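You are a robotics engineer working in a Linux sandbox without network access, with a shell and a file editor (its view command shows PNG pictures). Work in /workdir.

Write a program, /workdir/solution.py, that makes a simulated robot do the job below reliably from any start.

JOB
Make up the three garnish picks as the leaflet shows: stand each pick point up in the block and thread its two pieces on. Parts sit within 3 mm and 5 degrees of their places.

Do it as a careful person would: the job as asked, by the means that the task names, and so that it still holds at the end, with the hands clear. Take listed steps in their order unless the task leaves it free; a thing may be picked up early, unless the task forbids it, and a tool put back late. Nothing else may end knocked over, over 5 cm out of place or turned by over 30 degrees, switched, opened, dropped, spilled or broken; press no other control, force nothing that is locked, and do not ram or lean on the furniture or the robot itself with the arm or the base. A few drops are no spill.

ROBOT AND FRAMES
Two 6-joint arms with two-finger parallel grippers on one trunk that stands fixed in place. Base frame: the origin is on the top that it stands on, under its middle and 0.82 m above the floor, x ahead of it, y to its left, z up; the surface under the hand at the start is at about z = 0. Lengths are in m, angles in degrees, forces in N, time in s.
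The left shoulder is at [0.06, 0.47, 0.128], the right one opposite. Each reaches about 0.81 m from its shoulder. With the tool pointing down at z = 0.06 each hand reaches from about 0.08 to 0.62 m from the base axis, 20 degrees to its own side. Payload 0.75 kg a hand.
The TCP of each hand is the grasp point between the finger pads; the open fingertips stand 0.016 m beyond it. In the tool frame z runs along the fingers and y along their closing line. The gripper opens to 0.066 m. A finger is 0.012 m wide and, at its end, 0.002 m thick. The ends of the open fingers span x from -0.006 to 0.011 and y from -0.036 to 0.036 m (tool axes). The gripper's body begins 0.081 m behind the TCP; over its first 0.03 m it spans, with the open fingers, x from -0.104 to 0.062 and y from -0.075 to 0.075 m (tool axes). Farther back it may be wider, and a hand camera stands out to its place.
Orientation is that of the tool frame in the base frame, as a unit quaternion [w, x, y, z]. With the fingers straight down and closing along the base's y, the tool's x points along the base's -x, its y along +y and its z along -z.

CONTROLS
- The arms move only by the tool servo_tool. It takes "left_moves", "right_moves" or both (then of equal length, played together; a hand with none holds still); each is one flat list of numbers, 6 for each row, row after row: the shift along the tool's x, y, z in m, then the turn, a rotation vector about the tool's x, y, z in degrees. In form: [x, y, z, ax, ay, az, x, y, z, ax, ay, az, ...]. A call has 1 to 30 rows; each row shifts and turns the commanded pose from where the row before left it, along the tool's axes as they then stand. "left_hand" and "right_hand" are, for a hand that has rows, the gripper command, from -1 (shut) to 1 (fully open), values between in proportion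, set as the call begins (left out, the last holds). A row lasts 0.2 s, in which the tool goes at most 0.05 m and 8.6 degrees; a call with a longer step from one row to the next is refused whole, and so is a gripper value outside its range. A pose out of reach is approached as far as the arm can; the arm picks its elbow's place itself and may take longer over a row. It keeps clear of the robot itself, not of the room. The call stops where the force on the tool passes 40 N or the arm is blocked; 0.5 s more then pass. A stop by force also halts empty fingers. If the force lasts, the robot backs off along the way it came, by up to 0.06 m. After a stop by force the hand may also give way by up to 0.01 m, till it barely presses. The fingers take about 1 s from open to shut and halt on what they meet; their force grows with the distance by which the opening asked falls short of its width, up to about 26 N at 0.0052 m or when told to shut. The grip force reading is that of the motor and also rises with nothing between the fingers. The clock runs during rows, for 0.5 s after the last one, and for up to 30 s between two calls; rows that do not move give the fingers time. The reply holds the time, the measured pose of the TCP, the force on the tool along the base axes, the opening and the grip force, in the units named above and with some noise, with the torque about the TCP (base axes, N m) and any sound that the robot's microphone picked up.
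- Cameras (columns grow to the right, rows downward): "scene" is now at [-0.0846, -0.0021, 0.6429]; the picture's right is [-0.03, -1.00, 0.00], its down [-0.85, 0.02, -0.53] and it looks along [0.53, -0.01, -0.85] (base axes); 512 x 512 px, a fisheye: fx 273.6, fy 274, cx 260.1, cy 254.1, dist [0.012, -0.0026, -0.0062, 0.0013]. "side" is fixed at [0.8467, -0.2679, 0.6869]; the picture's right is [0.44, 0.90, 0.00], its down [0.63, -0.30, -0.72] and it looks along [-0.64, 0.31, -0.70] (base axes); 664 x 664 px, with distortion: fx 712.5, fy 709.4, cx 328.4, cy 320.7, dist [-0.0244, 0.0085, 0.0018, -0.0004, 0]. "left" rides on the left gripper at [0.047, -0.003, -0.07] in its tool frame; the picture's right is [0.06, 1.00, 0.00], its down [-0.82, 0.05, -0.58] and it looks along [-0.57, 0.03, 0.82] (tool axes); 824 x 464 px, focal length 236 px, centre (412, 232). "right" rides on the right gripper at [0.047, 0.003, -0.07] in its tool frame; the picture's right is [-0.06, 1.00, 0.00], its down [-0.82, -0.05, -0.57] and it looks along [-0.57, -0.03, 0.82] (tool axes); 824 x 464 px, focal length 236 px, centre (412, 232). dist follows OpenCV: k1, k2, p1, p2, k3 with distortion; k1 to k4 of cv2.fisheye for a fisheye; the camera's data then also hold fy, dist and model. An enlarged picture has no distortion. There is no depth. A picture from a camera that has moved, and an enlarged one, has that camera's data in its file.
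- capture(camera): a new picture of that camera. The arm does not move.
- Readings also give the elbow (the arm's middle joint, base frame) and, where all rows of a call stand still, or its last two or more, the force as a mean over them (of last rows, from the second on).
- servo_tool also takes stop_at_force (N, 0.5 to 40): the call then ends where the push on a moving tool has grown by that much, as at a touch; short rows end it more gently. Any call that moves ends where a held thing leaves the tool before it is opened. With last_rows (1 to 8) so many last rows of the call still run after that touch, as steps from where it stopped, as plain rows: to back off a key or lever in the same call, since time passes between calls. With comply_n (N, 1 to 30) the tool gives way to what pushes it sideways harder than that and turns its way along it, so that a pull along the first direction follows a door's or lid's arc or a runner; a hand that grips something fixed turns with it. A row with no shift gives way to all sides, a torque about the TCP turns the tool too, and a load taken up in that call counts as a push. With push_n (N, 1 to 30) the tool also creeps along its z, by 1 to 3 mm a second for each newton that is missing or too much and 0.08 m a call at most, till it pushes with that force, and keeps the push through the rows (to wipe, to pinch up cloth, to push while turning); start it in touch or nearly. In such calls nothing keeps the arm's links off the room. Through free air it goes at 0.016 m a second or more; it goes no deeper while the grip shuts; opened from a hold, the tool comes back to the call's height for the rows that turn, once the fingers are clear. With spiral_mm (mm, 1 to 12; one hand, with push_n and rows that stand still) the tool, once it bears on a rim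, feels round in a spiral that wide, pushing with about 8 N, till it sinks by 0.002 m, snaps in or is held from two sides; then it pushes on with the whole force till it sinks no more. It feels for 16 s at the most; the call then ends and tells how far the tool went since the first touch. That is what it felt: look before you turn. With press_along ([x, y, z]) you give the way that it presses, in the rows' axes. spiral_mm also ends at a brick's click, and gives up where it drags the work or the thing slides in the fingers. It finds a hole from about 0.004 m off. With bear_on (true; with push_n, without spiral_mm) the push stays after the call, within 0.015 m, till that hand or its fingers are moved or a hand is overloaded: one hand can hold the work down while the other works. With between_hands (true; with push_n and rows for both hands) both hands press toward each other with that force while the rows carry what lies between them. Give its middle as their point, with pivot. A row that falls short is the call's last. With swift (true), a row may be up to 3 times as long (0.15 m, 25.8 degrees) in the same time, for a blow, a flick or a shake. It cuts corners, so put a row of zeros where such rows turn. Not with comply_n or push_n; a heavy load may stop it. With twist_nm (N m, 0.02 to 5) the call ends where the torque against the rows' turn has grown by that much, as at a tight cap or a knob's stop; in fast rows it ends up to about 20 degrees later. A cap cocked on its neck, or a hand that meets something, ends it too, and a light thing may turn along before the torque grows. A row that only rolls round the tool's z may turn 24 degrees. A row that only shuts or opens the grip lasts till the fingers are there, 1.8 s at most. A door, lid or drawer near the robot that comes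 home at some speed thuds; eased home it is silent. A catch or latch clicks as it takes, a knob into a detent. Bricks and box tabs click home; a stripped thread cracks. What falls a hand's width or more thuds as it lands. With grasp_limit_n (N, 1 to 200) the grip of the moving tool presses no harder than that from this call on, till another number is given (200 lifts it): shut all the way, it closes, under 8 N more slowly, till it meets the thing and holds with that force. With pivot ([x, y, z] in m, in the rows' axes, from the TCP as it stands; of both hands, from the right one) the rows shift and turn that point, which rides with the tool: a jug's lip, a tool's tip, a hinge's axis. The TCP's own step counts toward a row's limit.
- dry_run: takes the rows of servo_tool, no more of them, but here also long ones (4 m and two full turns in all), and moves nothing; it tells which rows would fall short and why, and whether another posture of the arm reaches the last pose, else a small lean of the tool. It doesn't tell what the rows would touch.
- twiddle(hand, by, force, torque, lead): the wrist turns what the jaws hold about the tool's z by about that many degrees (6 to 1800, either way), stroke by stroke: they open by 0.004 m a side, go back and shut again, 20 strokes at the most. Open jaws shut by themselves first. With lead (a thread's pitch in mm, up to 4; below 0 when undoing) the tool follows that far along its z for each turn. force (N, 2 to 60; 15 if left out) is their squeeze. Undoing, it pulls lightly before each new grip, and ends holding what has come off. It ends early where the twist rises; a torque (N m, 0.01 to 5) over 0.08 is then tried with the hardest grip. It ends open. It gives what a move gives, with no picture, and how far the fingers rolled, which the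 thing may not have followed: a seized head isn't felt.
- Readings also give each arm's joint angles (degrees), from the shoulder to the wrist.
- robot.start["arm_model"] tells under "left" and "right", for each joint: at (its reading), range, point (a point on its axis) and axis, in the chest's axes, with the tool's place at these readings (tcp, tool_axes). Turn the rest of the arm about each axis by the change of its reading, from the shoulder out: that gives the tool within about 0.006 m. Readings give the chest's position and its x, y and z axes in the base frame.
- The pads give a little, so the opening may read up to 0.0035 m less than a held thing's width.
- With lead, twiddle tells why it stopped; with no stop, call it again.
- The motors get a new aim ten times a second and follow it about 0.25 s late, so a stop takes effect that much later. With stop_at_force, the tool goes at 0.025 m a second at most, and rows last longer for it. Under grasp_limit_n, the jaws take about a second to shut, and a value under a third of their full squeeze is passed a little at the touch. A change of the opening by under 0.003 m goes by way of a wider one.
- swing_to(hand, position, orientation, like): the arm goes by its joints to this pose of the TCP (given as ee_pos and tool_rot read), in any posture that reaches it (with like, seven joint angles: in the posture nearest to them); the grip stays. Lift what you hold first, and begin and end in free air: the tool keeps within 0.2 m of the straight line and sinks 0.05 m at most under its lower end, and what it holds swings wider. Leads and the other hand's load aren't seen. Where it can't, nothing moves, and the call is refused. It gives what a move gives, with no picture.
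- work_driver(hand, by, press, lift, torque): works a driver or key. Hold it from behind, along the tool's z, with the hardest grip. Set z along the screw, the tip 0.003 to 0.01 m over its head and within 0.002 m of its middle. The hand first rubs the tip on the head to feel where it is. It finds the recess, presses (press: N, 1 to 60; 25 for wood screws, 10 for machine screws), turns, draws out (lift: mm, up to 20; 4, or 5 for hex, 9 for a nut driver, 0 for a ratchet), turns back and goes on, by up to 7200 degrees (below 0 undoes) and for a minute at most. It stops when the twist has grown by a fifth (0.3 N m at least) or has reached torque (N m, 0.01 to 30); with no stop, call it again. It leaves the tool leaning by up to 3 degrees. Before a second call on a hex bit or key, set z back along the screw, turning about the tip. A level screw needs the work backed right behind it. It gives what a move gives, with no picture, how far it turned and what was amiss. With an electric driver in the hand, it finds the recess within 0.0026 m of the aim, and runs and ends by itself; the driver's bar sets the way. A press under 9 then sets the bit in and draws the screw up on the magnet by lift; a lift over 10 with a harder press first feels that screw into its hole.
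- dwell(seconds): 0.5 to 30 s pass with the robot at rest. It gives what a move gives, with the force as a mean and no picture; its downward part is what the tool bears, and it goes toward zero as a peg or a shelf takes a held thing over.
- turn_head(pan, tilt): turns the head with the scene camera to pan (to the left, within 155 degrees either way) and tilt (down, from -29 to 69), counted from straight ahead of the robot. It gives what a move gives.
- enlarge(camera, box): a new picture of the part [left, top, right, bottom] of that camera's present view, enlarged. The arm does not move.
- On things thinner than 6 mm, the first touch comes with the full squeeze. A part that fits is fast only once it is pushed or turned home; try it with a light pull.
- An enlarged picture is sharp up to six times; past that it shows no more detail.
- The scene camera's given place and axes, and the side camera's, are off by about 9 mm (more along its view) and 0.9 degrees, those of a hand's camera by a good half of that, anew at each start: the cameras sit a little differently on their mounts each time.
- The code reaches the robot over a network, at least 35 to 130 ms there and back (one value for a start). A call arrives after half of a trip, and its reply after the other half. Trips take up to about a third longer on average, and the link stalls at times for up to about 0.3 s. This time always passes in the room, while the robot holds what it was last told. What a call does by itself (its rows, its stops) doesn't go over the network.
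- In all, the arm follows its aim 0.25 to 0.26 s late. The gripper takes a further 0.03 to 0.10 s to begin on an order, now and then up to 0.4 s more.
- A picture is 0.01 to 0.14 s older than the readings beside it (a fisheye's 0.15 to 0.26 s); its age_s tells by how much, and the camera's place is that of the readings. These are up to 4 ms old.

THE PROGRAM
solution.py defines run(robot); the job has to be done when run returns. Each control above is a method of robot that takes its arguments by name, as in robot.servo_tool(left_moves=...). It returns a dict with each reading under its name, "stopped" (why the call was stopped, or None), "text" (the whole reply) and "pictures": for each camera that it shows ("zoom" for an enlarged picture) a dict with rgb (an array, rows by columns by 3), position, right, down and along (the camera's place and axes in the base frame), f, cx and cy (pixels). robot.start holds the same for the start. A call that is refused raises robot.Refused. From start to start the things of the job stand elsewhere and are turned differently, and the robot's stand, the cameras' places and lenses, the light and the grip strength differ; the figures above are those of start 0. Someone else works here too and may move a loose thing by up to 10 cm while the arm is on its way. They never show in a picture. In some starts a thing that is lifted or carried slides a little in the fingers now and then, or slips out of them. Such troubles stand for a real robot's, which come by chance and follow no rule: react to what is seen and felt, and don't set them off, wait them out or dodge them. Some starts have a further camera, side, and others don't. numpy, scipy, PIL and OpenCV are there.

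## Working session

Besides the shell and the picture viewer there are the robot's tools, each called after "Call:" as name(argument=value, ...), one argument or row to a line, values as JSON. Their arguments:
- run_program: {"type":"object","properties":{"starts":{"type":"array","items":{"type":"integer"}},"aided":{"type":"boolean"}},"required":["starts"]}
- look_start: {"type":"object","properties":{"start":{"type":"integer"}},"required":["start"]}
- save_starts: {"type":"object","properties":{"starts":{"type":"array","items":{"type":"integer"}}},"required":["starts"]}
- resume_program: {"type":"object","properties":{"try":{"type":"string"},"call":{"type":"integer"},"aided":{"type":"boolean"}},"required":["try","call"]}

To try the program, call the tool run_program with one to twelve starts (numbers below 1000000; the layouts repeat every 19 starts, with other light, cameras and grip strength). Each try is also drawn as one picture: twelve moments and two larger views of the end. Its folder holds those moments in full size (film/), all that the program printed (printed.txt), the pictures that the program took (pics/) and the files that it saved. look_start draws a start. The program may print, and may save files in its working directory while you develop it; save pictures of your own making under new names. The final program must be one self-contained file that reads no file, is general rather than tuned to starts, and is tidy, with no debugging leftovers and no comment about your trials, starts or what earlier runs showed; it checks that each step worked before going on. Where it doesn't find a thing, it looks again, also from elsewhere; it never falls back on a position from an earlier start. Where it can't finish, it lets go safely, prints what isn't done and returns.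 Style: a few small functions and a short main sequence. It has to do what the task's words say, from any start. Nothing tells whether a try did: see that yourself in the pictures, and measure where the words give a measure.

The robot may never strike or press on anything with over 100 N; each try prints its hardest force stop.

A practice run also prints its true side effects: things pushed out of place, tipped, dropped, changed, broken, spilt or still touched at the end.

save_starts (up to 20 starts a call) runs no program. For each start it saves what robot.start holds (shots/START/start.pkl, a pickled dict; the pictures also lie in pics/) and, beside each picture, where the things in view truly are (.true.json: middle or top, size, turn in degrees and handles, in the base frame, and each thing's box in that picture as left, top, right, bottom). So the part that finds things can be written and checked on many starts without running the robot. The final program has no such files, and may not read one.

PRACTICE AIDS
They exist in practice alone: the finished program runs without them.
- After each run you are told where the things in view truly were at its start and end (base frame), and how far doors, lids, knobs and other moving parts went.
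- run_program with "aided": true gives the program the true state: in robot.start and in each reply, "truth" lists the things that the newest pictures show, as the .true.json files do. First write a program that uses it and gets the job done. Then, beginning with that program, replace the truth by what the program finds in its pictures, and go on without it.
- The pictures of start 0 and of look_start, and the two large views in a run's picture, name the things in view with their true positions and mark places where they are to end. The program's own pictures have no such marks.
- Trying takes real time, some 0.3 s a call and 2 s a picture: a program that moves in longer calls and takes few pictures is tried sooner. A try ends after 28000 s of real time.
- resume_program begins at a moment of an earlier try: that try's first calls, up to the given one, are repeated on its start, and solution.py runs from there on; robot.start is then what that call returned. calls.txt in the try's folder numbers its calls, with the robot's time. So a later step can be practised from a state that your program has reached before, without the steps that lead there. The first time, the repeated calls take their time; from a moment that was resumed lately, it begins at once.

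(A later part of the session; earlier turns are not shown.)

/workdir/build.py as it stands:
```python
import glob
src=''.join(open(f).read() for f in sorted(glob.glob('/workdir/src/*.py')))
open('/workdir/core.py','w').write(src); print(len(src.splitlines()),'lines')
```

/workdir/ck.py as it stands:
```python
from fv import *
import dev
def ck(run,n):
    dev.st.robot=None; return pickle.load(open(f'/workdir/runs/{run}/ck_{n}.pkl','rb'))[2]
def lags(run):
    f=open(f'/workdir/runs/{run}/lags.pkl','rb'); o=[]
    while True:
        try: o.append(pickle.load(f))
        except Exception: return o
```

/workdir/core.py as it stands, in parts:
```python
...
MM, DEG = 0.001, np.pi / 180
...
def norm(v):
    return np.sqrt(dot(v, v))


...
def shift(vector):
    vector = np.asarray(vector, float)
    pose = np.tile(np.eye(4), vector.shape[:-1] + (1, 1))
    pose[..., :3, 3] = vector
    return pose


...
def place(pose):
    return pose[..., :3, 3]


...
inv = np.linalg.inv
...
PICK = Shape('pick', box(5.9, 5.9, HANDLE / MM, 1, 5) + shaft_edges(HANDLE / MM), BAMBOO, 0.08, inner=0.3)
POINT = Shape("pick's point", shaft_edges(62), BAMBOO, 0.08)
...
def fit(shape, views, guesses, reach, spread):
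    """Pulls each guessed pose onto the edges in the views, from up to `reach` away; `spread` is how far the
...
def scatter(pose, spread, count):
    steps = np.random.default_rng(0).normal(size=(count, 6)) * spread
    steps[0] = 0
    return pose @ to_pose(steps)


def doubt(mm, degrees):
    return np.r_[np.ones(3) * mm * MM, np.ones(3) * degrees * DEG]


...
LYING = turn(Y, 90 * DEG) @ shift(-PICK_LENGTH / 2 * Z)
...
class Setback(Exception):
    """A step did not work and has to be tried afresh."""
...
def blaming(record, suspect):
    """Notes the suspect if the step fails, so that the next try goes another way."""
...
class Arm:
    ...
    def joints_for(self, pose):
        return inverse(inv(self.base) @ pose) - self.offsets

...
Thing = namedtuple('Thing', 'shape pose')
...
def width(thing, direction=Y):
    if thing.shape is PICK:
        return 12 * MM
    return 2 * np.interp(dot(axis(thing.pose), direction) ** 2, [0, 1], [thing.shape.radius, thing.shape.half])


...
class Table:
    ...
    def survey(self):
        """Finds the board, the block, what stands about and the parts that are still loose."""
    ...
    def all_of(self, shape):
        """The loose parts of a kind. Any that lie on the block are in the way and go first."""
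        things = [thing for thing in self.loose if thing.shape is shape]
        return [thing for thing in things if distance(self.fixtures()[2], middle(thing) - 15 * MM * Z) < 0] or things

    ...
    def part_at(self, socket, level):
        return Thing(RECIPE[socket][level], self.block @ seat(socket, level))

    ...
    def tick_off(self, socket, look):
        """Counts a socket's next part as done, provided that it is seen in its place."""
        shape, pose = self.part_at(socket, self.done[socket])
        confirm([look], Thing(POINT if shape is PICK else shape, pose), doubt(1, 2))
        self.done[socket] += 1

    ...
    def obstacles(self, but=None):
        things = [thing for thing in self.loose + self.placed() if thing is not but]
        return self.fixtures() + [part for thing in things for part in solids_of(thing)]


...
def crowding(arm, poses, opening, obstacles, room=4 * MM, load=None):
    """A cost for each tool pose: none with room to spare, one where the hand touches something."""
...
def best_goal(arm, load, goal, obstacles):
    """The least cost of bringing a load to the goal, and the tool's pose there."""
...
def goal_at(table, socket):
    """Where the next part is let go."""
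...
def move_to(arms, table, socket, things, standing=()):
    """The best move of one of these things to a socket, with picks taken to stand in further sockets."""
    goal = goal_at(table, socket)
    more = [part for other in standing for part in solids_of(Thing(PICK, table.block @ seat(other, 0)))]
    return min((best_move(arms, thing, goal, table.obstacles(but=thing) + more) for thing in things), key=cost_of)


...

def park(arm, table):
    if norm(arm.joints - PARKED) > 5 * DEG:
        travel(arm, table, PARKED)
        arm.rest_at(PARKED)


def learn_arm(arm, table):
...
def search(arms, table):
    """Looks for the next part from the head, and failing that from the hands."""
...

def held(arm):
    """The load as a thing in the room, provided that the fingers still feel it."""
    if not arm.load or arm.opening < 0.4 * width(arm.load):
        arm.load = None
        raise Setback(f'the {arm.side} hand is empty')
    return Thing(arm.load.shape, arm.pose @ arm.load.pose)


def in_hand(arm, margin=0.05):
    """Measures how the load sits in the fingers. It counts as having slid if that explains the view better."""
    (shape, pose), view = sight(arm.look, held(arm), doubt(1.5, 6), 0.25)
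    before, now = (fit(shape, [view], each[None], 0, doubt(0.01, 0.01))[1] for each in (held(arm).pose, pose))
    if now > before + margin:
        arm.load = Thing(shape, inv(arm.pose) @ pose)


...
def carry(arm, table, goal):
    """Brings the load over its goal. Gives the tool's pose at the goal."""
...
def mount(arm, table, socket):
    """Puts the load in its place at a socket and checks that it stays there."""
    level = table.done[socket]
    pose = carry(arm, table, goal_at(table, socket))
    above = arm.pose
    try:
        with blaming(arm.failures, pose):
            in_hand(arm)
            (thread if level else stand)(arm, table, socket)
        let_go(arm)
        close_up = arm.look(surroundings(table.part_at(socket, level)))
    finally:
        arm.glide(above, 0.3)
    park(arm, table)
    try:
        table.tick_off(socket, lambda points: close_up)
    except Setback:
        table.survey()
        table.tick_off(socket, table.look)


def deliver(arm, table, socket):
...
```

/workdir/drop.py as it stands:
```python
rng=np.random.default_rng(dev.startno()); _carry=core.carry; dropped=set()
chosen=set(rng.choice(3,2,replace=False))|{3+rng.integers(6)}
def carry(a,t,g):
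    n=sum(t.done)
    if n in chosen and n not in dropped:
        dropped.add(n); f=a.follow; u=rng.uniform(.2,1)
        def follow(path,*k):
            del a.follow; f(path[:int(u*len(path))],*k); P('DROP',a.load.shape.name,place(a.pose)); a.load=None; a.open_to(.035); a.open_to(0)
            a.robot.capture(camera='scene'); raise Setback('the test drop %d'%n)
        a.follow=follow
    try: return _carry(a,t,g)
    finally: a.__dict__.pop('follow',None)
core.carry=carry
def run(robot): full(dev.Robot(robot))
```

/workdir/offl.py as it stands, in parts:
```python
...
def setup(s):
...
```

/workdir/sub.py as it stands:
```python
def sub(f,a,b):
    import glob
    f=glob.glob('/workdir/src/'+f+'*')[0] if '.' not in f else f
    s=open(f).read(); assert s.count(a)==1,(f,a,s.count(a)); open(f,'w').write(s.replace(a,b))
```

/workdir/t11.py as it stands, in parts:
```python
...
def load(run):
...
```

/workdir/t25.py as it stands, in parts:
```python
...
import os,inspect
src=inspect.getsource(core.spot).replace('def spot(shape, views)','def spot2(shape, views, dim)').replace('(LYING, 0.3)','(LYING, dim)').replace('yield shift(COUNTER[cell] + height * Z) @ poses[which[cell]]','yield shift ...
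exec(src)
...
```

```bash
cd /workdir && export OPENBLAS_NUM_THREADS=1 && cat > ed9.py <<'EOF'
from sub import sub
sub('f_','(LYING, 0.3)','(LYING, 0.35)')
sub('j_','''    try:
        table.tick_off(socket, lambda points: close_up)
    except Setback:
        table.survey()
        table.tick_off(socket, table.look)
''','''    table.tick_off(socket, lambda points: close_up)
''')
sub('j_','''        park(arm, table)
        shape = held(arm).shape
        table.survey()
    raise Setback(f'the {shape.name} does not go into its place')
''','''        park(arm, table)
        table.survey()
        if not holds(arm):
            return table.tick_off(socket, table.look)
    raise Setback(f'the {arm.load.shape.name} does not go into its place')
''')
sub('j_','''def held(arm):
    """The load as a thing in the room, provided that the fingers still feel it."""
    if not arm.load or arm.opening < 0.4 * width(arm.load):
        arm.load = None
        raise Setback(f'the {arm.side} hand is empty')
''','''def holds(arm):
    """Whether the fingers still feel their load."""
    if arm.load and arm.opening < 0.4 * width(arm.load):
        arm.load = None
    return arm.load is not None


def held(arm):
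    """The load as a thing in the room."""
    if not holds(arm):
        raise Setback(f'the {arm.side} hand is empty')
''')
EOF
python ed9.py && python build.py && (timeout 560 python offl.py 0 1 2 3 4 5 6 7 8 9 > o1.txt &) ; cd /workdir; timeout 560 python offl.py 10 11 12 13 14 15 16 17 18 > o2.txt; sleep 20; cat o1.txt o2.txt | cut -c1-150; cat cf.py; cat dev.py
```

```text
1177 lines
0 0l0.50/-30 1l0.11/-40 2l0.11/-40 0l0.04/20 2r0.08/10 1r0.08/10 0r0.05/30 1r0.09/10 2l0.61/-30 11s
1 0l0.10/-30 1l0.11/-30 2l0.07/-40 0l0.00/30 1l0.06/0 2l0.06/0 0l0.00/20 2l0.00/20 1r0.42/40 11s
2 0l0.52/-30 1l0.11/-40 2l0.11/-40 0l0.00/20 1l0.08/10 2r0.08/10 2l0.01/20 0l0.03/30 1l0.11/20 12s
3 0l0.53/-30 1l0.11/-40 2l0.11/-40 0l0.00/20 1r0.08/10 2l0.09/10 0l0.01/20 2r0.04/20 1r0.27/-40 11s
    green olive [ 0.41 -0.16  0.01] grasp [ 37.58  52.86  51.18   8.48 104.77  16.63] [(0, 0.3)] goal 0.56 [123.44   4.33 139.85 -58.34  80.26 145.3 ]
4 0l0.33/-40 1l0.43/-50 2l0.23/-50 1r0.07/10 2r0.25/20 0r0.43/-30 0r0.05/20 1r0.07/10 2r1.07/-30 11s
5 0l0.07/-40 1l0.07/-40 2l0.07/-40 0r0.00/30 2r0.15/20 1r0.16/-10 0r0.00/20 2l0.01/10 1r0.16/-10 12s
    cherry [0.4  0.02 0.01] grasp [  64.18   46.3    63.63  -31.18   59.51 -103.21] [(0, 0.1), (2, 0.46)] goal 0.18 [  57.78   27.82   96.23   78.76  
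6 0l0.10/-40 1l0.15/-40 2l0.24/-30 0l0.00/20 1r0.06/-30 2r0.14/20 2l0.00/20 0r0.40/-40 1r0.78/-30 11s
7 0l0.50/-30 1l0.11/-40 2l0.11/-40 0l0.00/20 1r0.05/20 2r0.08/10 0r0.01/30 2r0.05/20 1r0.09/10 11s
8 0l0.18/-50 1l0.21/-40 2l0.30/-40 0r0.02/20 1r0.11/10 2r0.11/0 2r0.03/20 0r0.03/20 1r0.16/10 12s
    onion [ 0.18 -0.4   0.01] grasp [ 17.54  -0.49 143.17   9.46  66.44  11.5 ] [(0, 0.1), (1, 0.32)] goal 0.49 [ 23.85  -3.58 130.65  38.8   46.39  8
9 1l0.13/-40 2r0.51/-30 0l0.32/-30 0r0.04/20 1r0.08/10 2r0.92/-30 0l0.02/30 2r0.11/0 1r0.38/30 12s
10 0l0.49/-30 1l0.11/-40 2l0.11/-40 0l0.01/20 1l0.11/10 2r0.12/0 2r0.01/20 0l0.05/40 1r0.13/20 11s
    green olive [ 0.17 -0.07  0.01] grasp [61.17 31.63 91.34 26.37 75.15 48.18] [(0, 0.3), (2, 0.65), (17, 0.12), (18, 0.38)] goal 0.19 [  41.83   24.
11 0l0.51/-30 1l0.11/-40 2l0.11/-40 2r0.08/10 1l0.09/10 0r0.15/50 0r0.06/30 1r0.11/20 2r1.72/-30 12s
    pick [0.26 0.16 0.02] grasp [-40.56  36.05  85.23 -23.63  91.82 -32.21] [] goal 50.21 [-68.41  73.46  11.23 -26.78  51.94  35.85] []
    pick [0.27 0.2  0.02] grasp [-36.39  32.1   92.6  -21.29  90.   -27.67] [] goal 50.22 [-63.02  73.74  11.23 -30.9   54.29  41.9 ] []
12 1l50.24/-40 0l0.58/-30 2l50.24/-40 0r0.01/20 2r0.08/10 1r0.10/20 2r0.02/20 0r0.03/20 1r0.15/30 13s
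13 0l0.52/-30 1l0.11/-40 2l0.11/-40 1l0.07/0 0r0.08/40 2r0.09/10 2r0.03/20 0r0.09/30 1l0.10/20 11s
14 0l0.23/-30 1l0.11/-40 2l0.11/-40 0r0.03/20 1r0.09/10 2r0.09/10 0r0.04/20 2r0.05/20 1r0.58/-20 12s
15 0l0.51/-30 1l0.11/-40 2l0.11/-40 0l0.00/20 1r0.08/10 2r0.09/10 0l0.02/20 1l0.09/10 2r0.42/-40 11s
16 0l0.11/-40 1l0.12/-40 2l0.36/-30 0r0.01/20 1r0.08/10 2r0.10/0 0r0.05/20 2r0.08/20 1r0.17/20 12s
    cherry [ 0.43 -0.19  0.01] grasp [  40.41   17.58  115.8   -24.01   19.06 -143.74] [(0, 0.1)] goal 0.19 [ 81.26  40.29  73.48 -64.71  71.22 107.18
17 0l0.50/-30 1l0.11/-40 2l0.11/-40 0l0.01/20 2r0.08/10 1l0.09/10 0l0.02/20 2l0.40/-40 1r0.90/-30 10s
18 0l0.19/-30 1l0.15/-40 2l0.19/-30 0l0.01/20 1r0.08/10 2r0.10/10 0r0.04/20 1r0.08/10 2r0.57/-30 11s
import sys,glob,re,numpy as np
for f in sorted(sum([glob.glob(f'runs/{p}*/log.txt') for p in sys.argv[1:]],[])):
    o=[]; k=None
    for l in open(f):
        m=re.search(r'NEXT (\d)',l)
        if m: k=m.group(1)
        m=re.search(r'sight<confirm (green|black|cherry|onion)\D* (\d\.\d\d) \[(.*)\]',l)
        if m: v=np.array(m.group(3).split(),float); o.append((k,len(o),'%s%.1f,%.1f/%s'%(m.group(1)[0],np.hypot(*v[:2]),v[2],m.group(2)[2:])))
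    print(f.split('/')[1][9:],*[x[2] for x in sorted(o)])
"""dev instrumentation: logs fits, pictures, truth"""
import os
os.environ.setdefault('OPENBLAS_NUM_THREADS','1')
import core, pickle, time, sys, traceback, numpy as np, cv2
cv2.setNumThreads(1)
np.set_printoptions(precision=2, suppress=True, linewidth=250)
class S: pass
st = S(); st.n = 0; st.clock = 0; st.truth = {}; st.f = None; st.pic = 0; st.last = None
def P(*a):
    if st.f is None: st.f = open('log.txt', 'w')
    print('[%d %.0f]' % (st.n, st.clock), *a, file=st.f, flush=True)
class Robot:
    def __init__(s, r): s.r = r; s.start = r.start; s.Refused = r.Refused; os.makedirs('my', exist_ok=True)
    def __getattr__(s, name):
        def call(**k):
            r = getattr(s.r, name)(**k); st.n += 1; st.clock = r.get('clock', st.clock)
            if 'truth' in r: st.truth = r['truth']
            if 'left_ee_pos' in r or 'right_ee_pos' in r: st.last = r
            if r.get('stopped'): P('STOPPED', name, r['stopped'])
            for key in r:
                if 'sound' in key or 'hear' in key: P('SOUND', key, r[key])
            for p in (r.get('pictures') or {}).values():
                p['id'] = st.n; cv2.imwrite('my/%d.png' % st.n, p['rgb'][..., ::-1], [cv2.IMWRITE_PNG_COMPRESSION, 1])
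                pickle.dump({k: v for k, v in p.items() if k != 'rgb'}, open('my/%d.pkl' % st.n, 'wb'))
            return r
        return call
def d(a, b): return core.to_step(core.inv(a) @ b) / core.doubt(1, 1)
def truth(name, near=None):
    t = [t for t in st.truth if name in t['name'] and not (name == 'pick' and 'block' in t['name'])]
    if near is not None: t = sorted(t, key=lambda t: np.linalg.norm(t['centre'] - near))[:1]
    return [(x['centre'], x.get('yaw'), x.get('tilt')) for x in t]
def install(quiet=('survey','learn_arm','__init__')):
    vi, vh, ft = core.View.__init__, core.View.hide, core.fit; out = open('fits.pkl', 'wb'); cnt = [0]
    def init(s, p, pose, cast): vi(s, p, pose, cast); s.meta = (p.get('id'), pose, cast, [])
    def hide(s, c, pose): vh(s, c, pose); s.meta[3].append((c, pose))
    def fit(shape, views, guesses, *a, **k):
        r = ft(shape, views, guesses, *a, **k); fr = sys._getframe(1); who = fr.f_code.co_name + '<' + fr.f_back.f_code.co_name
        pickle.dump((shape.name, who, [v.meta for v in views], guesses, a, k, r), out); out.flush()
        if not any(q in who for q in quiet): P('  fit#%d' % cnt[0], who, shape.name, '%.2f' % r[1], d(guesses[0], r[0]))
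        cnt[0] += 1
        return r
    core.View.__init__, core.View.hide, core.fit = init, hide, fit
    si = core.Setback.__init__
    def sinit(s, *a): si(s, *a); P('SETBACK', *a)
    core.Setback.__init__ = sinit
def after(obj, name, f):
    g = getattr(obj, name)
    def w(*a, **k):
        r = g(*a, **k); f(r, *a, **k); return r
    setattr(obj, name, w)
# checkpoints
import copyreg
def _shape(n): return [s for s in vars(core).values() if isinstance(s, core.Shape) and s.name == n][0]
def _rob(): return st.robot
for c in (core.Shape, core.Piece): copyreg.pickle(c, lambda s: (_shape, (s.name,)))
copyreg.pickle(Robot, lambda r: (_rob, ()))
def save(tag, *obj): pickle.dump((st.n, st.truth, obj), open('ck_%d.pkl' % st.n, 'wb')); P('CHECKPOINT', tag)
def restore(robot, path):
    st.robot = robot; st.n, st.truth, obj = pickle.load(open('/workdir/runs/' + path, 'rb')); return obj
def startno(): return int(os.getcwd().split('start')[-1].split('_')[0])
def side(robot, point, size=110, cam=None):
    """zoom of the side camera about a point"""
    try:
        if not hasattr(st, 'side'): st.side = robot.capture(camera='side')['pictures']['side']
    except robot.Refused: st.side = None
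    if st.side is None: return
    l = core.apply(core.inv(core.camera_pose(st.side)), point[None])[0]; u = l[:2] / l[2] * st.side['f'] + [st.side['cx'], st.side['cy']]
    u = np.clip(u, size / 2, 664 - size / 2)
    robot.enlarge(camera='side', box=[int(x) for x in (*(u - size / 2), *(u + size / 2))]); P('side pic', st.n)
```

```bash
cd /workdir && cat > tl.py <<'EOF'
import sys,glob,re,numpy as np,collections
S=collections.defaultdict(lambda:[0,0,[]])
for f in sorted(sum([glob.glob(f'runs/{p}*/log.txt') for p in sys.argv[1:]],[])):
    cur=None; kind=None; relay=False
    for l in open(f):
        m=re.search(r'NEXT (\d) (\w+) (\w+)',l)
        if m: kind='pick' if m.group(3)=='pick' else 'piece'; relay=False; cur=None
        if 'RELAY' in l: relay=True
        m=re.search(r'carry tilt (\d+)',l)
        if m and not relay: cur=(kind,int(m.group(1))//5*5); S[cur][0]+=1
        if 'CHECKPOINT' in l: cur=None; relay=True
        if 'SETBACK' in l and cur and ('did not go' in l or 'held up' in l or 'does not come' in l): S[cur][1]+=1; S[cur][2].append(f.split('/')[1][1:3]+'_'+f.split('/')[1][9:]); cur=None
for k in sorted(S): print(k,*S[k][:2],*S[k][2])
EOF
python tl.py 025 026 028 030
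```

```text
('pick', 35) 3 0
('pick', 40) 64 7 25_96 25_96 25_96 25_96 25_96 26_115 26_77
('pick', 45) 47 6 26_110 30_0 30_12 30_36 30_36 30_4
('pick', 50) 19 7 30_36 30_36 30_36 30_36 30_36 30_36 30_36
('pick', 55) 1 0
('pick', 60) 8 0
('pick', 65) 20 7 30_28 30_28 30_28 30_6 30_6 30_6 30_6
('pick', 70) 3 0
('piece', 0) 16 0
('piece', 5) 10 0
('piece', 10) 55 0
('piece', 15) 12 0
('piece', 20) 94 0
('piece', 25) 24 0
('piece', 30) 15 0
('piece', 35) 3 0
('piece', 40) 5 0
('piece', 45) 2 0
('piece', 50) 4 0
('piece', 55) 1 0
('piece', 60) 3 0
('piece', 65) 3 0
('piece', 70) 2 0
```

```bash
cd /workdir && export OPENBLAS_NUM_THREADS=1 && cat ins.py; python ins.py 030_start6 030_start28 2>&1 | cut -c1-200 | head -30; grep -h -A8 "carry tilt 6[5-9]" runs/030_start6/log.txt | cut -c1-150 | head -40
```

```text
from ck import *
import re,os
for r in sorted(sum([glob.glob('runs/%s*'%p) for p in sys.argv[1:]],[])):
    run=r[5:]
    if not os.path.exists(r+'/lags.pkl'): continue
    L={l[0]:l for l in lags(run)}; cks=sorted(int(f.split('_')[-1][:-4]) for f in glob.glob(r+'/ck_*')); 
    for l in open(r+'/log.txt'):
        m=re.match(r'\[(\d+) (\d+)\] (.*)',l)
        if not m: continue
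        n,t,s=int(m[1]),int(m[2]),m[3]
        if s.startswith('NEXT'): k=int(s.split()[1]); side=s.split()[2]
        if s.startswith('load'): v=np.array(re.findall(r'-?\d+\.\d*',s),float)
        if s.startswith('carry'): tilt=s[11:]
        if s.startswith('settle'): t0=t; se=s[7:28]
        if s.startswith('STOPPED'): why=s[48:70]
        if 'did not go into its socket' in s:
            arms,tb=ck(run,min([c for c in cks if c>n]+[cks[-1]])); a=arms[side=='right']
            p=inv(tb.block@seat(k,0))@a.pose_at(L[min(x for x in L if x>n)][2][0])
            print(run,n,side[0],(apply(p,v[None,:3]/1e3)*1e3).round(1),(p[:3,:3]@v[3:6])[:2]/DEG,t-t0,why,tilt[:3])
030_start28 187 r [[ 0.2 -0.2 13.3]] [-0.85 -1.12] 7 : it sank and bears ag 69 
030_start28 219 r [[ 0.6 -0.9 11.3]] [-0.13 -0.52] 14 : it sank and bears ag 69 
030_start28 250 r [[-0.1 -0.9 12.4]] [-0.01 -0.79] 13 : it sank and bears ag 69 
030_start6 216 l [[-1.2  2.2 11.8]] [-0.66  0.57] 10  it sank and bears aga 67 
030_start6 249 l [[-1.3  2.4 11. ]] [0.54 1.11] 15  it sank and bears aga 67 
030_start6 281 l [[-1.1  2.3 11.5]] [0.66 0.97] 10  it sank and bears aga 66 
030_start6 443 r [[-1.2  3.2 15.7]] [-1.33 -1.52] 19  it sank and bears aga 69 
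[207 437] carry tilt 67 [ -44.02   -2.38  129.64 -101.93   35.12  124.26]
[208 437]   fit#125 sight<in_hand pick 0.56 [-0.29  0.48 -0.87 -0.55 -0.26 -0.73]
[208 437]   fit#126 <genexpr><in_hand pick 0.45 [-0.  0.  0. -0. -0.  0.]
[208 437]   fit#127 <genexpr><in_hand pick 0.56 [-0.  0. -0. -0. -0. -0.]
[208 437] load [23.01 -1.02 21.69] [-0.92  0.02 -0.4 ]
[209 442] glide [-2.07 -0.31 -1.98] [ 0.36  0.18 -0.15]
[210 442]   fit#128 sight<confirm block 0.83 [-0.    0.    0.01  0.01 -0.01 -0.  ]
[211 444] glide [ 0.09 -0.45  0.12] [-0.24 -0.03 -0.27]
[214 450] settle [ 0.29  0.14 -0.2 ] [-0.08  0.09  0.02]
--
[241 494] carry tilt 67 [ -45.07   -2.04  129.8  -102.64   33.23  124.14]
[242 494]   fit#146 sight<in_hand pick 0.59 [-0.1   1.31 -0.88  0.49 -0.13 -0.46]
[242 494]   fit#147 <genexpr><in_hand pick 0.44 [-0. -0. -0.  0. -0. -0.]
[242 494]   fit#148 <genexpr><in_hand pick 0.58 [-0.  0. -0.  0. -0. -0.]
[242 494] load [23.22 -0.92 21.53] [-0.91  0.02 -0.41]
[243 499] glide [ 0.49 -0.93 -0.77] [-0.01  0.01 -0.1 ]
[244 499]   fit#149 sight<confirm block 0.84 [ 0. -0.  0.  0. -0. -0.]
[245 502] glide [ 0.56 -0.51 -0.78] [-0.12  0.12  0.26]
[247 506] settle [ 0.16 -0.3  -0.4 ] [ 0.01  0.1  -0.12]
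--
[274 555] carry tilt 66 [ -45.36   -2.13  129.63 -102.47   32.53  123.69]
[275 555]   fit#167 sight<in_hand pick 0.55 [ 0.2   1.2  -0.66 -0.16  0.03 -0.4 ]
[275 555]   fit#168 <genexpr><in_hand pick 0.54 [ 0.  0.  0. -0.  0.  0.]
[275 555]   fit#169 <genexpr><in_hand pick 0.54 [ 0.  0. -0. -0. -0. -0.]
[275 555] load [23.22 -0.92 21.53] [-0.91  0.02 -0.41]
[276 559] glide [-0.58  0.68 -1.28] [0.22 0.22 0.34]
[277 559]   fit#170 sight<confirm block 0.83 [ 0.   -0.    0.01  0.01 -0.01 -0.  ]
[278 562] glide [ 0.3  -0.46 -0.09] [-0.13 -0.11  0.15]
[279 564] settle [0.29 0.05 0.49] [-0.23 -0.1   0.01]
--
[433 873] carry tilt 69 [  52.69   23.08   94.65   89.63   41.71 -107.47]
[434 873]   fit#242 sight<in_hand pick 0.51 [ 0.   -0.43  0.45 -0.05  0.04  0.3 ]
[434 873]   fit#243 <genexpr><in_hand pick 0.50 [-0.  0. -0. -0. -0.  0.]
[434 873]   fit#244 <genexpr><in_hand pick 0.51 [ 0.  0.  0. -0.  0.  0.]
[434 873] load [23.11  0.47 23.98] [-0.93  0.   -0.36]
[435 877] glide [-2.37  1.05  0.09] [-0.16 -0.12  0.11]
[436 877]   fit#245 sight<confirm block 0.73 [-0.   -0.    0.02  0.01 -0.01 -0.  ]
[437 880] glide [-0.75  0.11 -0.04] [-0.3   0.07  0.22]
[441 887] settle [0.53 0.61 0.09] [-0.04  0.09  0.04]
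--
```

```bash
cd /workdir && export OPENBLAS_NUM_THREADS=1 && python -c "
from sub import sub
sub('i_','+ 0.6, 0) / 0.2) ** 4','+ 0.6, 0) / 0.3) ** 4')" && python build.py && (timeout 560 python offl.py 0 4 6 9 > o1.txt &) ; cd /workdir; timeout 560 python offl.py 11 12 17 18 > o2.txt; sleep 8; cat o1.txt o2.txt | cut -c1-220; cat > t26.py <<'EOF'
from offl import *
arms,t=setup(0)
for pick in t.all_of(PICK):
  for k in (0,1,2):
    m=move_to(arms,t,k,[pick]); ob=t.obstacles(m.thing); L=Thing(m.thing.shape,inv(m.grasp)@m.thing.pose); c,g=best_goal(m.arm,L,m.goal,ob)
    print(k,'%.2f'%m.cost,round(np.arcsin(-m.grasp[2,0])/DEG),place(m.thing.pose),'grasp',(m.arm.joints_for(m.grasp)/DEG).round(),[(i,round(float(crowding(m.arm,m.grasp,width(L)+.01,[b])),2)) for i,b in enumerate(ob) if crowding(m.arm,m.grasp,width(L)+.01,[b])>.05],'goal %.2f'%c,(m.arm.joints_for(g)/DEG).round(),(m.arm.joints_for(shift(m.goal.rise)@g)/DEG).round())
EOF
python t26.py
```

```text
1177 lines
0 0l0.45/-30 1l0.11/-40 2l0.11/-40 0l0.04/20 2r0.08/10 1r0.08/10 0r0.05/30 1r0.09/10 2l0.56/-30 11s
    green olive [ 0.41 -0.16  0.01] grasp [ 37.58  52.86  51.18   8.48 104.77  16.63] [(0, 0.3)] goal 0.23 [123.44   4.33 139.85 -58.34  80.26 145.3 ] []
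4 0l0.33/-40 1l0.43/-50 2l0.23/-50 1r0.07/10 2r0.25/20 0r0.43/-30 0r0.05/20 1r0.07/10 2r0.74/-30 11s
    cherry [0.4  0.02 0.01] grasp [  64.18   46.3    63.63  -31.18   59.51 -103.21] [(0, 0.1), (2, 0.46)] goal 0.14 [  57.78   27.82   96.23   78.76   45.86 -110.67] []
6 0l0.10/-40 1l0.15/-40 2l0.18/-30 0l0.00/20 1r0.06/-30 2r0.14/20 2l0.00/20 0r0.40/-40 1r0.74/-30 12s
    onion [ 0.18 -0.4   0.01] grasp [ 17.54  -0.49 143.17   9.46  66.44  11.5 ] [(0, 0.1), (1, 0.32)] goal 0.49 [ 23.85  -3.58 130.65  38.8   46.39  89.13] []
9 1l0.13/-40 2r0.46/-30 0l0.26/-30 0r0.04/20 1r0.08/10 2r0.92/-30 0l0.02/30 2r0.11/0 1r0.38/30 13s
    green olive [ 0.17 -0.07  0.01] grasp [64.81 27.48 95.2  19.17 67.93 53.9 ] [(0, 0.25), (17, 0.05)] goal 0.72 [  74.93   19.02  119.6  -116.47   43.46  140.97] []
11 0l0.46/-30 1l0.11/-40 2l0.11/-40 2r0.08/10 1l0.09/10 0r0.15/50 0r0.06/30 1r0.11/20 2r1.05/-20 11s
    pick [0.26 0.16 0.02] grasp [-40.56  36.05  85.23 -23.63  91.82 -32.21] [] goal 50.21 [-68.41  73.46  11.23 -26.78  51.94  35.85] []
    pick [0.27 0.2  0.02] grasp [-36.39  32.1   92.6  -21.29  90.   -27.67] [] goal 50.22 [-63.02  73.74  11.23 -30.9   54.29  41.9 ] []
12 1l50.24/-40 0l0.53/-30 2l50.24/-40 0r0.01/20 2r0.08/10 1r0.10/20 2r0.02/20 0r0.03/20 1r0.15/30 13s
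    cherry [ 0.43 -0.19  0.01] grasp [  40.41   17.58  115.8   -24.01   19.06 -143.74] [(0, 0.1)] goal 0.14 [ 81.26  40.29  73.48 -64.71  71.22 107.18] []
17 0l0.45/-30 1l0.11/-40 2l0.11/-40 0l0.01/20 2r0.08/10 1l0.09/10 0l0.02/20 2l0.40/-40 1r0.85/-30 10s
18 0l0.15/-40 1l0.15/-30 2l0.15/-30 0l0.01/20 1r0.08/10 2r0.10/10 0r0.04/20 1r0.08/10 2r0.53/-30 11s
0 0.45 -30 [0.23 0.17 0.02] grasp [-45.  26.  99. -21.  78. -36.] [(2, 0.29)] goal 0.14 [-37.  15. 126. -98.  44. 135.] [-37.   1. 120. -77.  45. 106.]
1 0.45 -30 [0.23 0.17 0.02] grasp [-45.  26.  99. -21.  78. -36.] [(2, 0.29)] goal 0.14 [ -81.   34.   93.   70.   66. -120.] [ -81.   24.   87.   64.   72. -105.]
2 0.45 -30 [0.23 0.17 0.02] grasp [-45.  26.  99. -21.  78. -36.] [(2, 0.29)] goal 0.14 [ -82.   45.   71.   65.   71. -110.] [-82.  38.  64.  61.  78. -96.]
0 0.11 -40 [0.23 0.21 0.02] grasp [-38.  28. 101. -23.  85. -29.] [] goal 0.08 [-40.  13. 122. -79.  37. 114.] [-40.   1. 114. -57.  44.  86.]
1 0.11 -40 [0.23 0.21 0.02] grasp [-38.  28. 101. -23.  85. -29.] [] goal 0.08 [ -78.   31.   91.   58.   62. -109.] [-78.  23.  83.  52.  71. -95.]
2 0.11 -40 [0.23 0.21 0.02] grasp [-38.  28. 101. -23.  85. -29.] [] goal 0.08 [ -80.   43.   68.   54.   69. -101.] [-80.  38.  58.  50.  79. -88.]
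0 0.11 -40 [0.23 0.25 0.02] grasp [-33.  24. 107. -21.  84. -24.] [] goal 0.08 [-40.  13. 122. -79.  37. 114.] [-40.   1. 114. -57.  44.  86.]
1 0.11 -40 [0.23 0.25 0.02] grasp [-33.  24. 107. -21.  84. -24.] [] goal 0.08 [ -78.   31.   91.   58.   62. -109.] [-78.  23.  83.  52.  71. -95.]
2 0.11 -40 [0.23 0.25 0.02] grasp [-33.  24. 107. -21.  84. -24.] [] goal 0.08 [ -80.   43.   68.   54.   69. -101.] [-80.  38.  58.  50.  79. -88.]
```

```bash
cd /workdir && export OPENBLAS_NUM_THREADS=1 && python -c "
from sub import sub
sub('i_','(np.maximum(poses[:, 2, 2] + 0.6, 0) / 0.3) ** 4','50 * (poses[:, 2, 2] > -0.3)')" && python build.py && cat > t27.py <<'EOF'
# false positives of the head confirm: at each checkpoint, try the next part in block_view
from ck import *
import os
for run in sorted(os.listdir('runs')):
    if run[:3] not in sys.argv[1:]: continue
    o=[]
    for n in sorted(int(f.split('_')[-1][:-4]) for f in glob.glob(f'runs/{run}/ck_*'))[::1]:
        a,t=ck(run,n)
        if 'prev' in dir() and prevrun==run: 
            done=prev
            for k in range(3):
                if done[k]==min(done)<3:
                    shape,pose=t.part_at(k,done[k]); th=Thing(POINT if shape is PICK else shape,pose); sp=doubt(1,2)
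                    p,s=fit(th.shape,[t.block_view],scatter(pose,np.minimum(1.5*sp,doubt(2,8)),60),3*MM,sp)
                    if s>.2 and norm(place(p-pose))<.005: o.append('%d:%d%s%.2f'%(n,k,shape.name[:2],s))
        prev=list(t.done); prevrun=run
    print(run,*o,flush=True)
EOF
(timeout 500 python t27.py 026 > o1.txt 2>&1 &); timeout 500 python t27.py 028 > o2.txt 2>&1; sleep 10; cat o1.txt o2.txt
```

```text
1177 lines
026_start100 119:0pi0.23 119:2pi0.21 151:2pi0.20 184:2pi0.24
026_start103
026_start105
026_start110
026_start115 148:0pi0.21 148:1pi0.24
026_start119 123:0pi0.24 123:1pi0.21 123:2pi0.23 156:1pi0.21 156:2pi0.21 188:2pi0.21
026_start61 197:2pi0.23
026_start62 122:0pi0.23 122:1pi0.21 122:2pi0.21 154:1pi0.23 154:2pi0.20 187:2pi0.21
026_start65
026_start77 120:0pi0.25 181:1pi0.22
026_start81 118:0pi0.24 118:1pi0.21 118:2pi0.28 150:1pi0.24 150:2pi0.24 182:2pi0.25
026_start96 121:0pi0.22 121:1pi0.21 154:1pi0.23
028_start101
028_start102
028_start104
028_start106
028_start108
028_start109
028_start111
028_start138 122:0pi0.22 122:1pi0.25 122:2pi0.26 156:2pi0.21 329:1ch0.43 362:1ch0.44
028_start153 120:0pi0.25 120:1pi0.21 154:1pi0.26
028_start157 120:0pi0.20 120:1pi0.25 151:1pi0.25 327:1ch0.42 337:1ch0.42
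028_start172 150:1pi0.25
028_start176 120:0pi0.22 120:1pi0.28 155:1pi0.29 155:2pi0.23 188:2pi0.20
```

```bash
cd /workdir && export OPENBLAS_NUM_THREADS=1 && cat > t28.py <<'EOF'
# true positives of the head confirm
from ck import *
import os
for run in sorted(os.listdir('runs')):
    if run[:3] not in sys.argv[1:]: continue
    o=[]; H=[]
    for n in sorted(int(f.split('_')[-1][:-4]) for f in glob.glob(f'runs/{run}/ck_*'))[::1]:
        a,t=ck(run,n)
        if len(H)>1:
            for k in range(3):
                if H[-1][k]>H[-2][k]:
                    shape,pose=t.part_at(k,H[-2][k]); th=Thing(POINT if shape is PICK else shape,pose); sp=doubt(1,2)
                    p,s=fit(th.shape,[t.block_view],scatter(pose,np.minimum(1.5*sp,doubt(2,8)),60),3*MM,sp)
                    o.append('%s%.2f/%.0f'%(shape.name[:2],s,norm(place(p-pose))*1e3))
        H.append(list(t.done))
    print(run,*o,flush=True)
EOF
(timeout 500 python t28.py 026 > o1.txt 2>&1 &); timeout 500 python t28.py 028 > o2.txt 2>&1; sleep 6; cat o1.txt o2.txt; python cf.py 028 | head -12
```

```text
026_start100 pi0.47/0 pi0.47/0 pi0.32/0 gr0.59/1 ch0.51/2 on0.67/1 gr0.64/1 bl0.49/2
026_start103 pi0.53/0 pi0.54/0 pi0.77/0 gr0.62/2 ch0.59/2 on0.63/1 bl0.44/1
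026_start105 pi0.90/0 pi0.90/0 pi0.90/0 gr0.58/1 ch0.62/1 on0.55/1 gr0.52/1
026_start110 pi0.85/0 pi0.82/0 pi0.79/0 gr0.63/1 ch0.58/0 on0.61/1 bl0.44/1
026_start115 pi0.48/0 pi0.31/0 pi0.34/0 gr0.61/1 ch0.55/2 on0.69/2 gr0.61/1 bl0.52/1
026_start119 pi0.43/0 pi0.41/0 pi0.31/0 gr0.57/3 ch0.55/3 on0.68/1 bl0.48/1
026_start61 pi0.59/1 pi0.53/0 pi0.47/0 ch0.56/1 on0.70/1 gr0.56/1 bl0.35/1
026_start62 pi0.47/0 pi0.50/0 pi0.35/0 gr0.60/2 ch0.59/1 on0.67/1 bl0.49/1 gr0.68/1
026_start65 pi0.50/0 pi0.51/0 pi0.74/0 gr0.58/1 ch0.56/1 on0.58/2 bl0.39/1
026_start77 pi0.44/0 pi0.35/0 pi0.43/0 gr0.56/2 on0.67/3 ch0.60/1 bl0.46/1
026_start81 pi0.47/0 pi0.47/0 pi0.47/0 gr0.62/2 ch0.64/1 on0.69/2 gr0.63/1
026_start96 pi0.47/0 pi0.27/0 pi0.36/0 gr0.55/3 ch0.50/3 on0.66/2 gr0.61/2 bl0.45/1
028_start101 pi0.45/0 pi0.45/0 pi0.69/0 gr0.59/1 ch0.59/0 on0.61/1 gr0.65/0
028_start102 pi0.90/0 pi0.90/0 pi0.90/0 gr0.63/1 ch0.58/1 on0.59/2 bl0.42/1
028_start104 pi0.86/0 pi0.88/0 pi0.86/0 gr0.61/1 ch0.61/1 on0.61/1 bl0.43/1
028_start106 pi0.87/0 pi0.81/0 pi0.86/0 ch0.63/1 gr0.63/2 on0.59/2 bl0.39/1
028_start108 pi0.87/0 pi0.87/0 pi0.92/0 ch0.66/2 gr0.66/1 on0.60/1 gr0.55/1
028_start109 pi0.84/0 pi0.46/0 pi0.45/0 gr0.69/1 ch0.56/2 on0.60/1 bl0.39/0
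028_start111 pi0.44/0 pi0.47/0 pi0.76/0 gr0.58/0 ch0.65/0 on0.55/1 gr0.65/1
028_start138 pi0.47/0 pi0.51/0 pi0.30/0 gr0.56/0 ch0.56/1 on0.66/1 bl0.40/1
028_start153 pi0.42/0 pi0.41/0 pi0.39/0 gr0.56/2 ch0.56/1 on0.72/1 gr0.61/1
028_start157 pi0.49/0 pi0.53/0 pi0.42/0 gr0.62/1 ch0.57/1 on0.66/1 bl0.45/2
028_start172 pi0.47/0 pi0.32/0 pi0.32/0 gr0.56/1 on0.69/2 ch0.56/1 gr0.65/1 bl0.47/1
028_start176 pi0.46/0 pi0.48/0 pi0.37/0 gr0.64/1 ch0.58/2 on0.67/1 gr0.62/2
101 g0.8,0.0/61 b0.6,0.1/60 c1.0,0.7/53 c0.3,0.8/68 o0.8,1.0/56 g0.8,0.5/66
102 g1.6,0.1/58 b1.5,0.4/62 c0.1,0.1/44 c1.0,-0.1/47 o0.6,0.9/54 g0.6,0.2/57
104 g1.3,-0.2/58 b0.9,0.0/55 c1.3,0.1/50 c1.3,0.1/42 o0.5,0.4/67 g1.2,0.8/60
106 g1.8,-0.2/59 b1.2,-0.2/46 c1.5,0.4/51 c1.1,-0.1/48 o1.6,0.4/62 g0.2,0.6/75
108 g0.1,0.1/74 b1.7,-0.1/40 c1.2,0.8/56 c0.5,0.3/47 o1.2,0.9/48 g0.6,0.5/56
109 g0.8,-0.6/60 b0.7,-0.6/58 c1.8,-0.1/52 c0.8,0.3/56 o1.2,0.5/49 g0.3,0.1/59
111 g0.3,0.6/73 b0.5,1.1/51 c0.4,0.4/58 c1.3,1.2/59 o0.5,1.0/62 g0.4,1.0/58
138 g1.7,0.4/60 b2.6,1.1/45 c1.2,0.8/57 c1.9,0.7/51 o0.5,1.0/55 g1.1,0.6/57
153 g2.0,-0.1/64 b1.2,-0.1/55 c1.2,0.1/53 c0.8,0.5/45 o1.0,0.2/66 g0.4,0.5/58
157 g2.0,0.8/66 b0.9,0.3/49 c1.1,0.9/54 c1.5,0.3/48 o1.9,1.1/56 g2.0,0.7/53
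172 g1.3,-0.4/62 b0.9,-0.1/55 c1.4,0.0/51 c1.3,0.1/54 o1.0,0.2/63 g0.3,0.4/59
176 g2.6,0.7/50 b2.8,0.3/42 c2.9,0.7/46 c2.3,0.4/43 o1.9,0.8/51 g0.5,0.3/62
```

```bash
cd /workdir && export OPENBLAS_NUM_THREADS=1 && cat > ed10.py <<'EOF'
from sub import sub
sub('j_','''def mount(arm, table, socket):
    """Puts the load in its place at a socket and checks that it stays there."""
    level = table.done[socket]
    pose = carry(arm, table, goal_at(table, socket))
    above = arm.pose
    try:
        with blaming(arm.failures, pose):
            in_hand(arm)
            (thread if level else stand)(arm, table, socket)
''','''def mount(arm, table, socket):
    """Lowers the load into its place at a socket and checks that it stays there."""
    level, above = table.done[socket], arm.pose
    try:
        in_hand(arm)
        (thread if level else stand)(arm, table, socket)
''')
sub('j_','''        with suppress(Setback):
            return mount(arm, table, socket)
''','''        pose = carry(arm, table, goal_at(table, socket))
        with suppress(Setback), blaming(arm.failures, pose):
            return mount(arm, table, socket)
''')
EOF
python ed10.py && python build.py && sed -n '/^def mount/,/^def lay_down/p' core.py && cat hdr.py drop.py > solution.py
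```

```text
1175 lines
def mount(arm, table, socket):
    """Lowers the load into its place at a socket and checks that it stays there."""
    level, above = table.done[socket], arm.pose
    try:
        in_hand(arm)
        (thread if level else stand)(arm, table, socket)
        let_go(arm)
        close_up = arm.look(surroundings(table.part_at(socket, level)))
    finally:
        arm.glide(above, 0.3)
    park(arm, table)
    table.tick_off(socket, lambda points: close_up)


def deliver(arm, table, socket):
    """Mounts the load, with a fresh look at the counter after each try that fails."""
    for _ in range(3):
        pose = carry(arm, table, goal_at(table, socket))
        with suppress(Setback), blaming(arm.failures, pose):
            return mount(arm, table, socket)
        park(arm, table)
        table.survey()
        if not holds(arm):
            return table.tick_off(socket, table.look)
    raise Setback(f'the {arm.load.shape.name} does not go into its place')


def lay_down(arm, table, goal):
```

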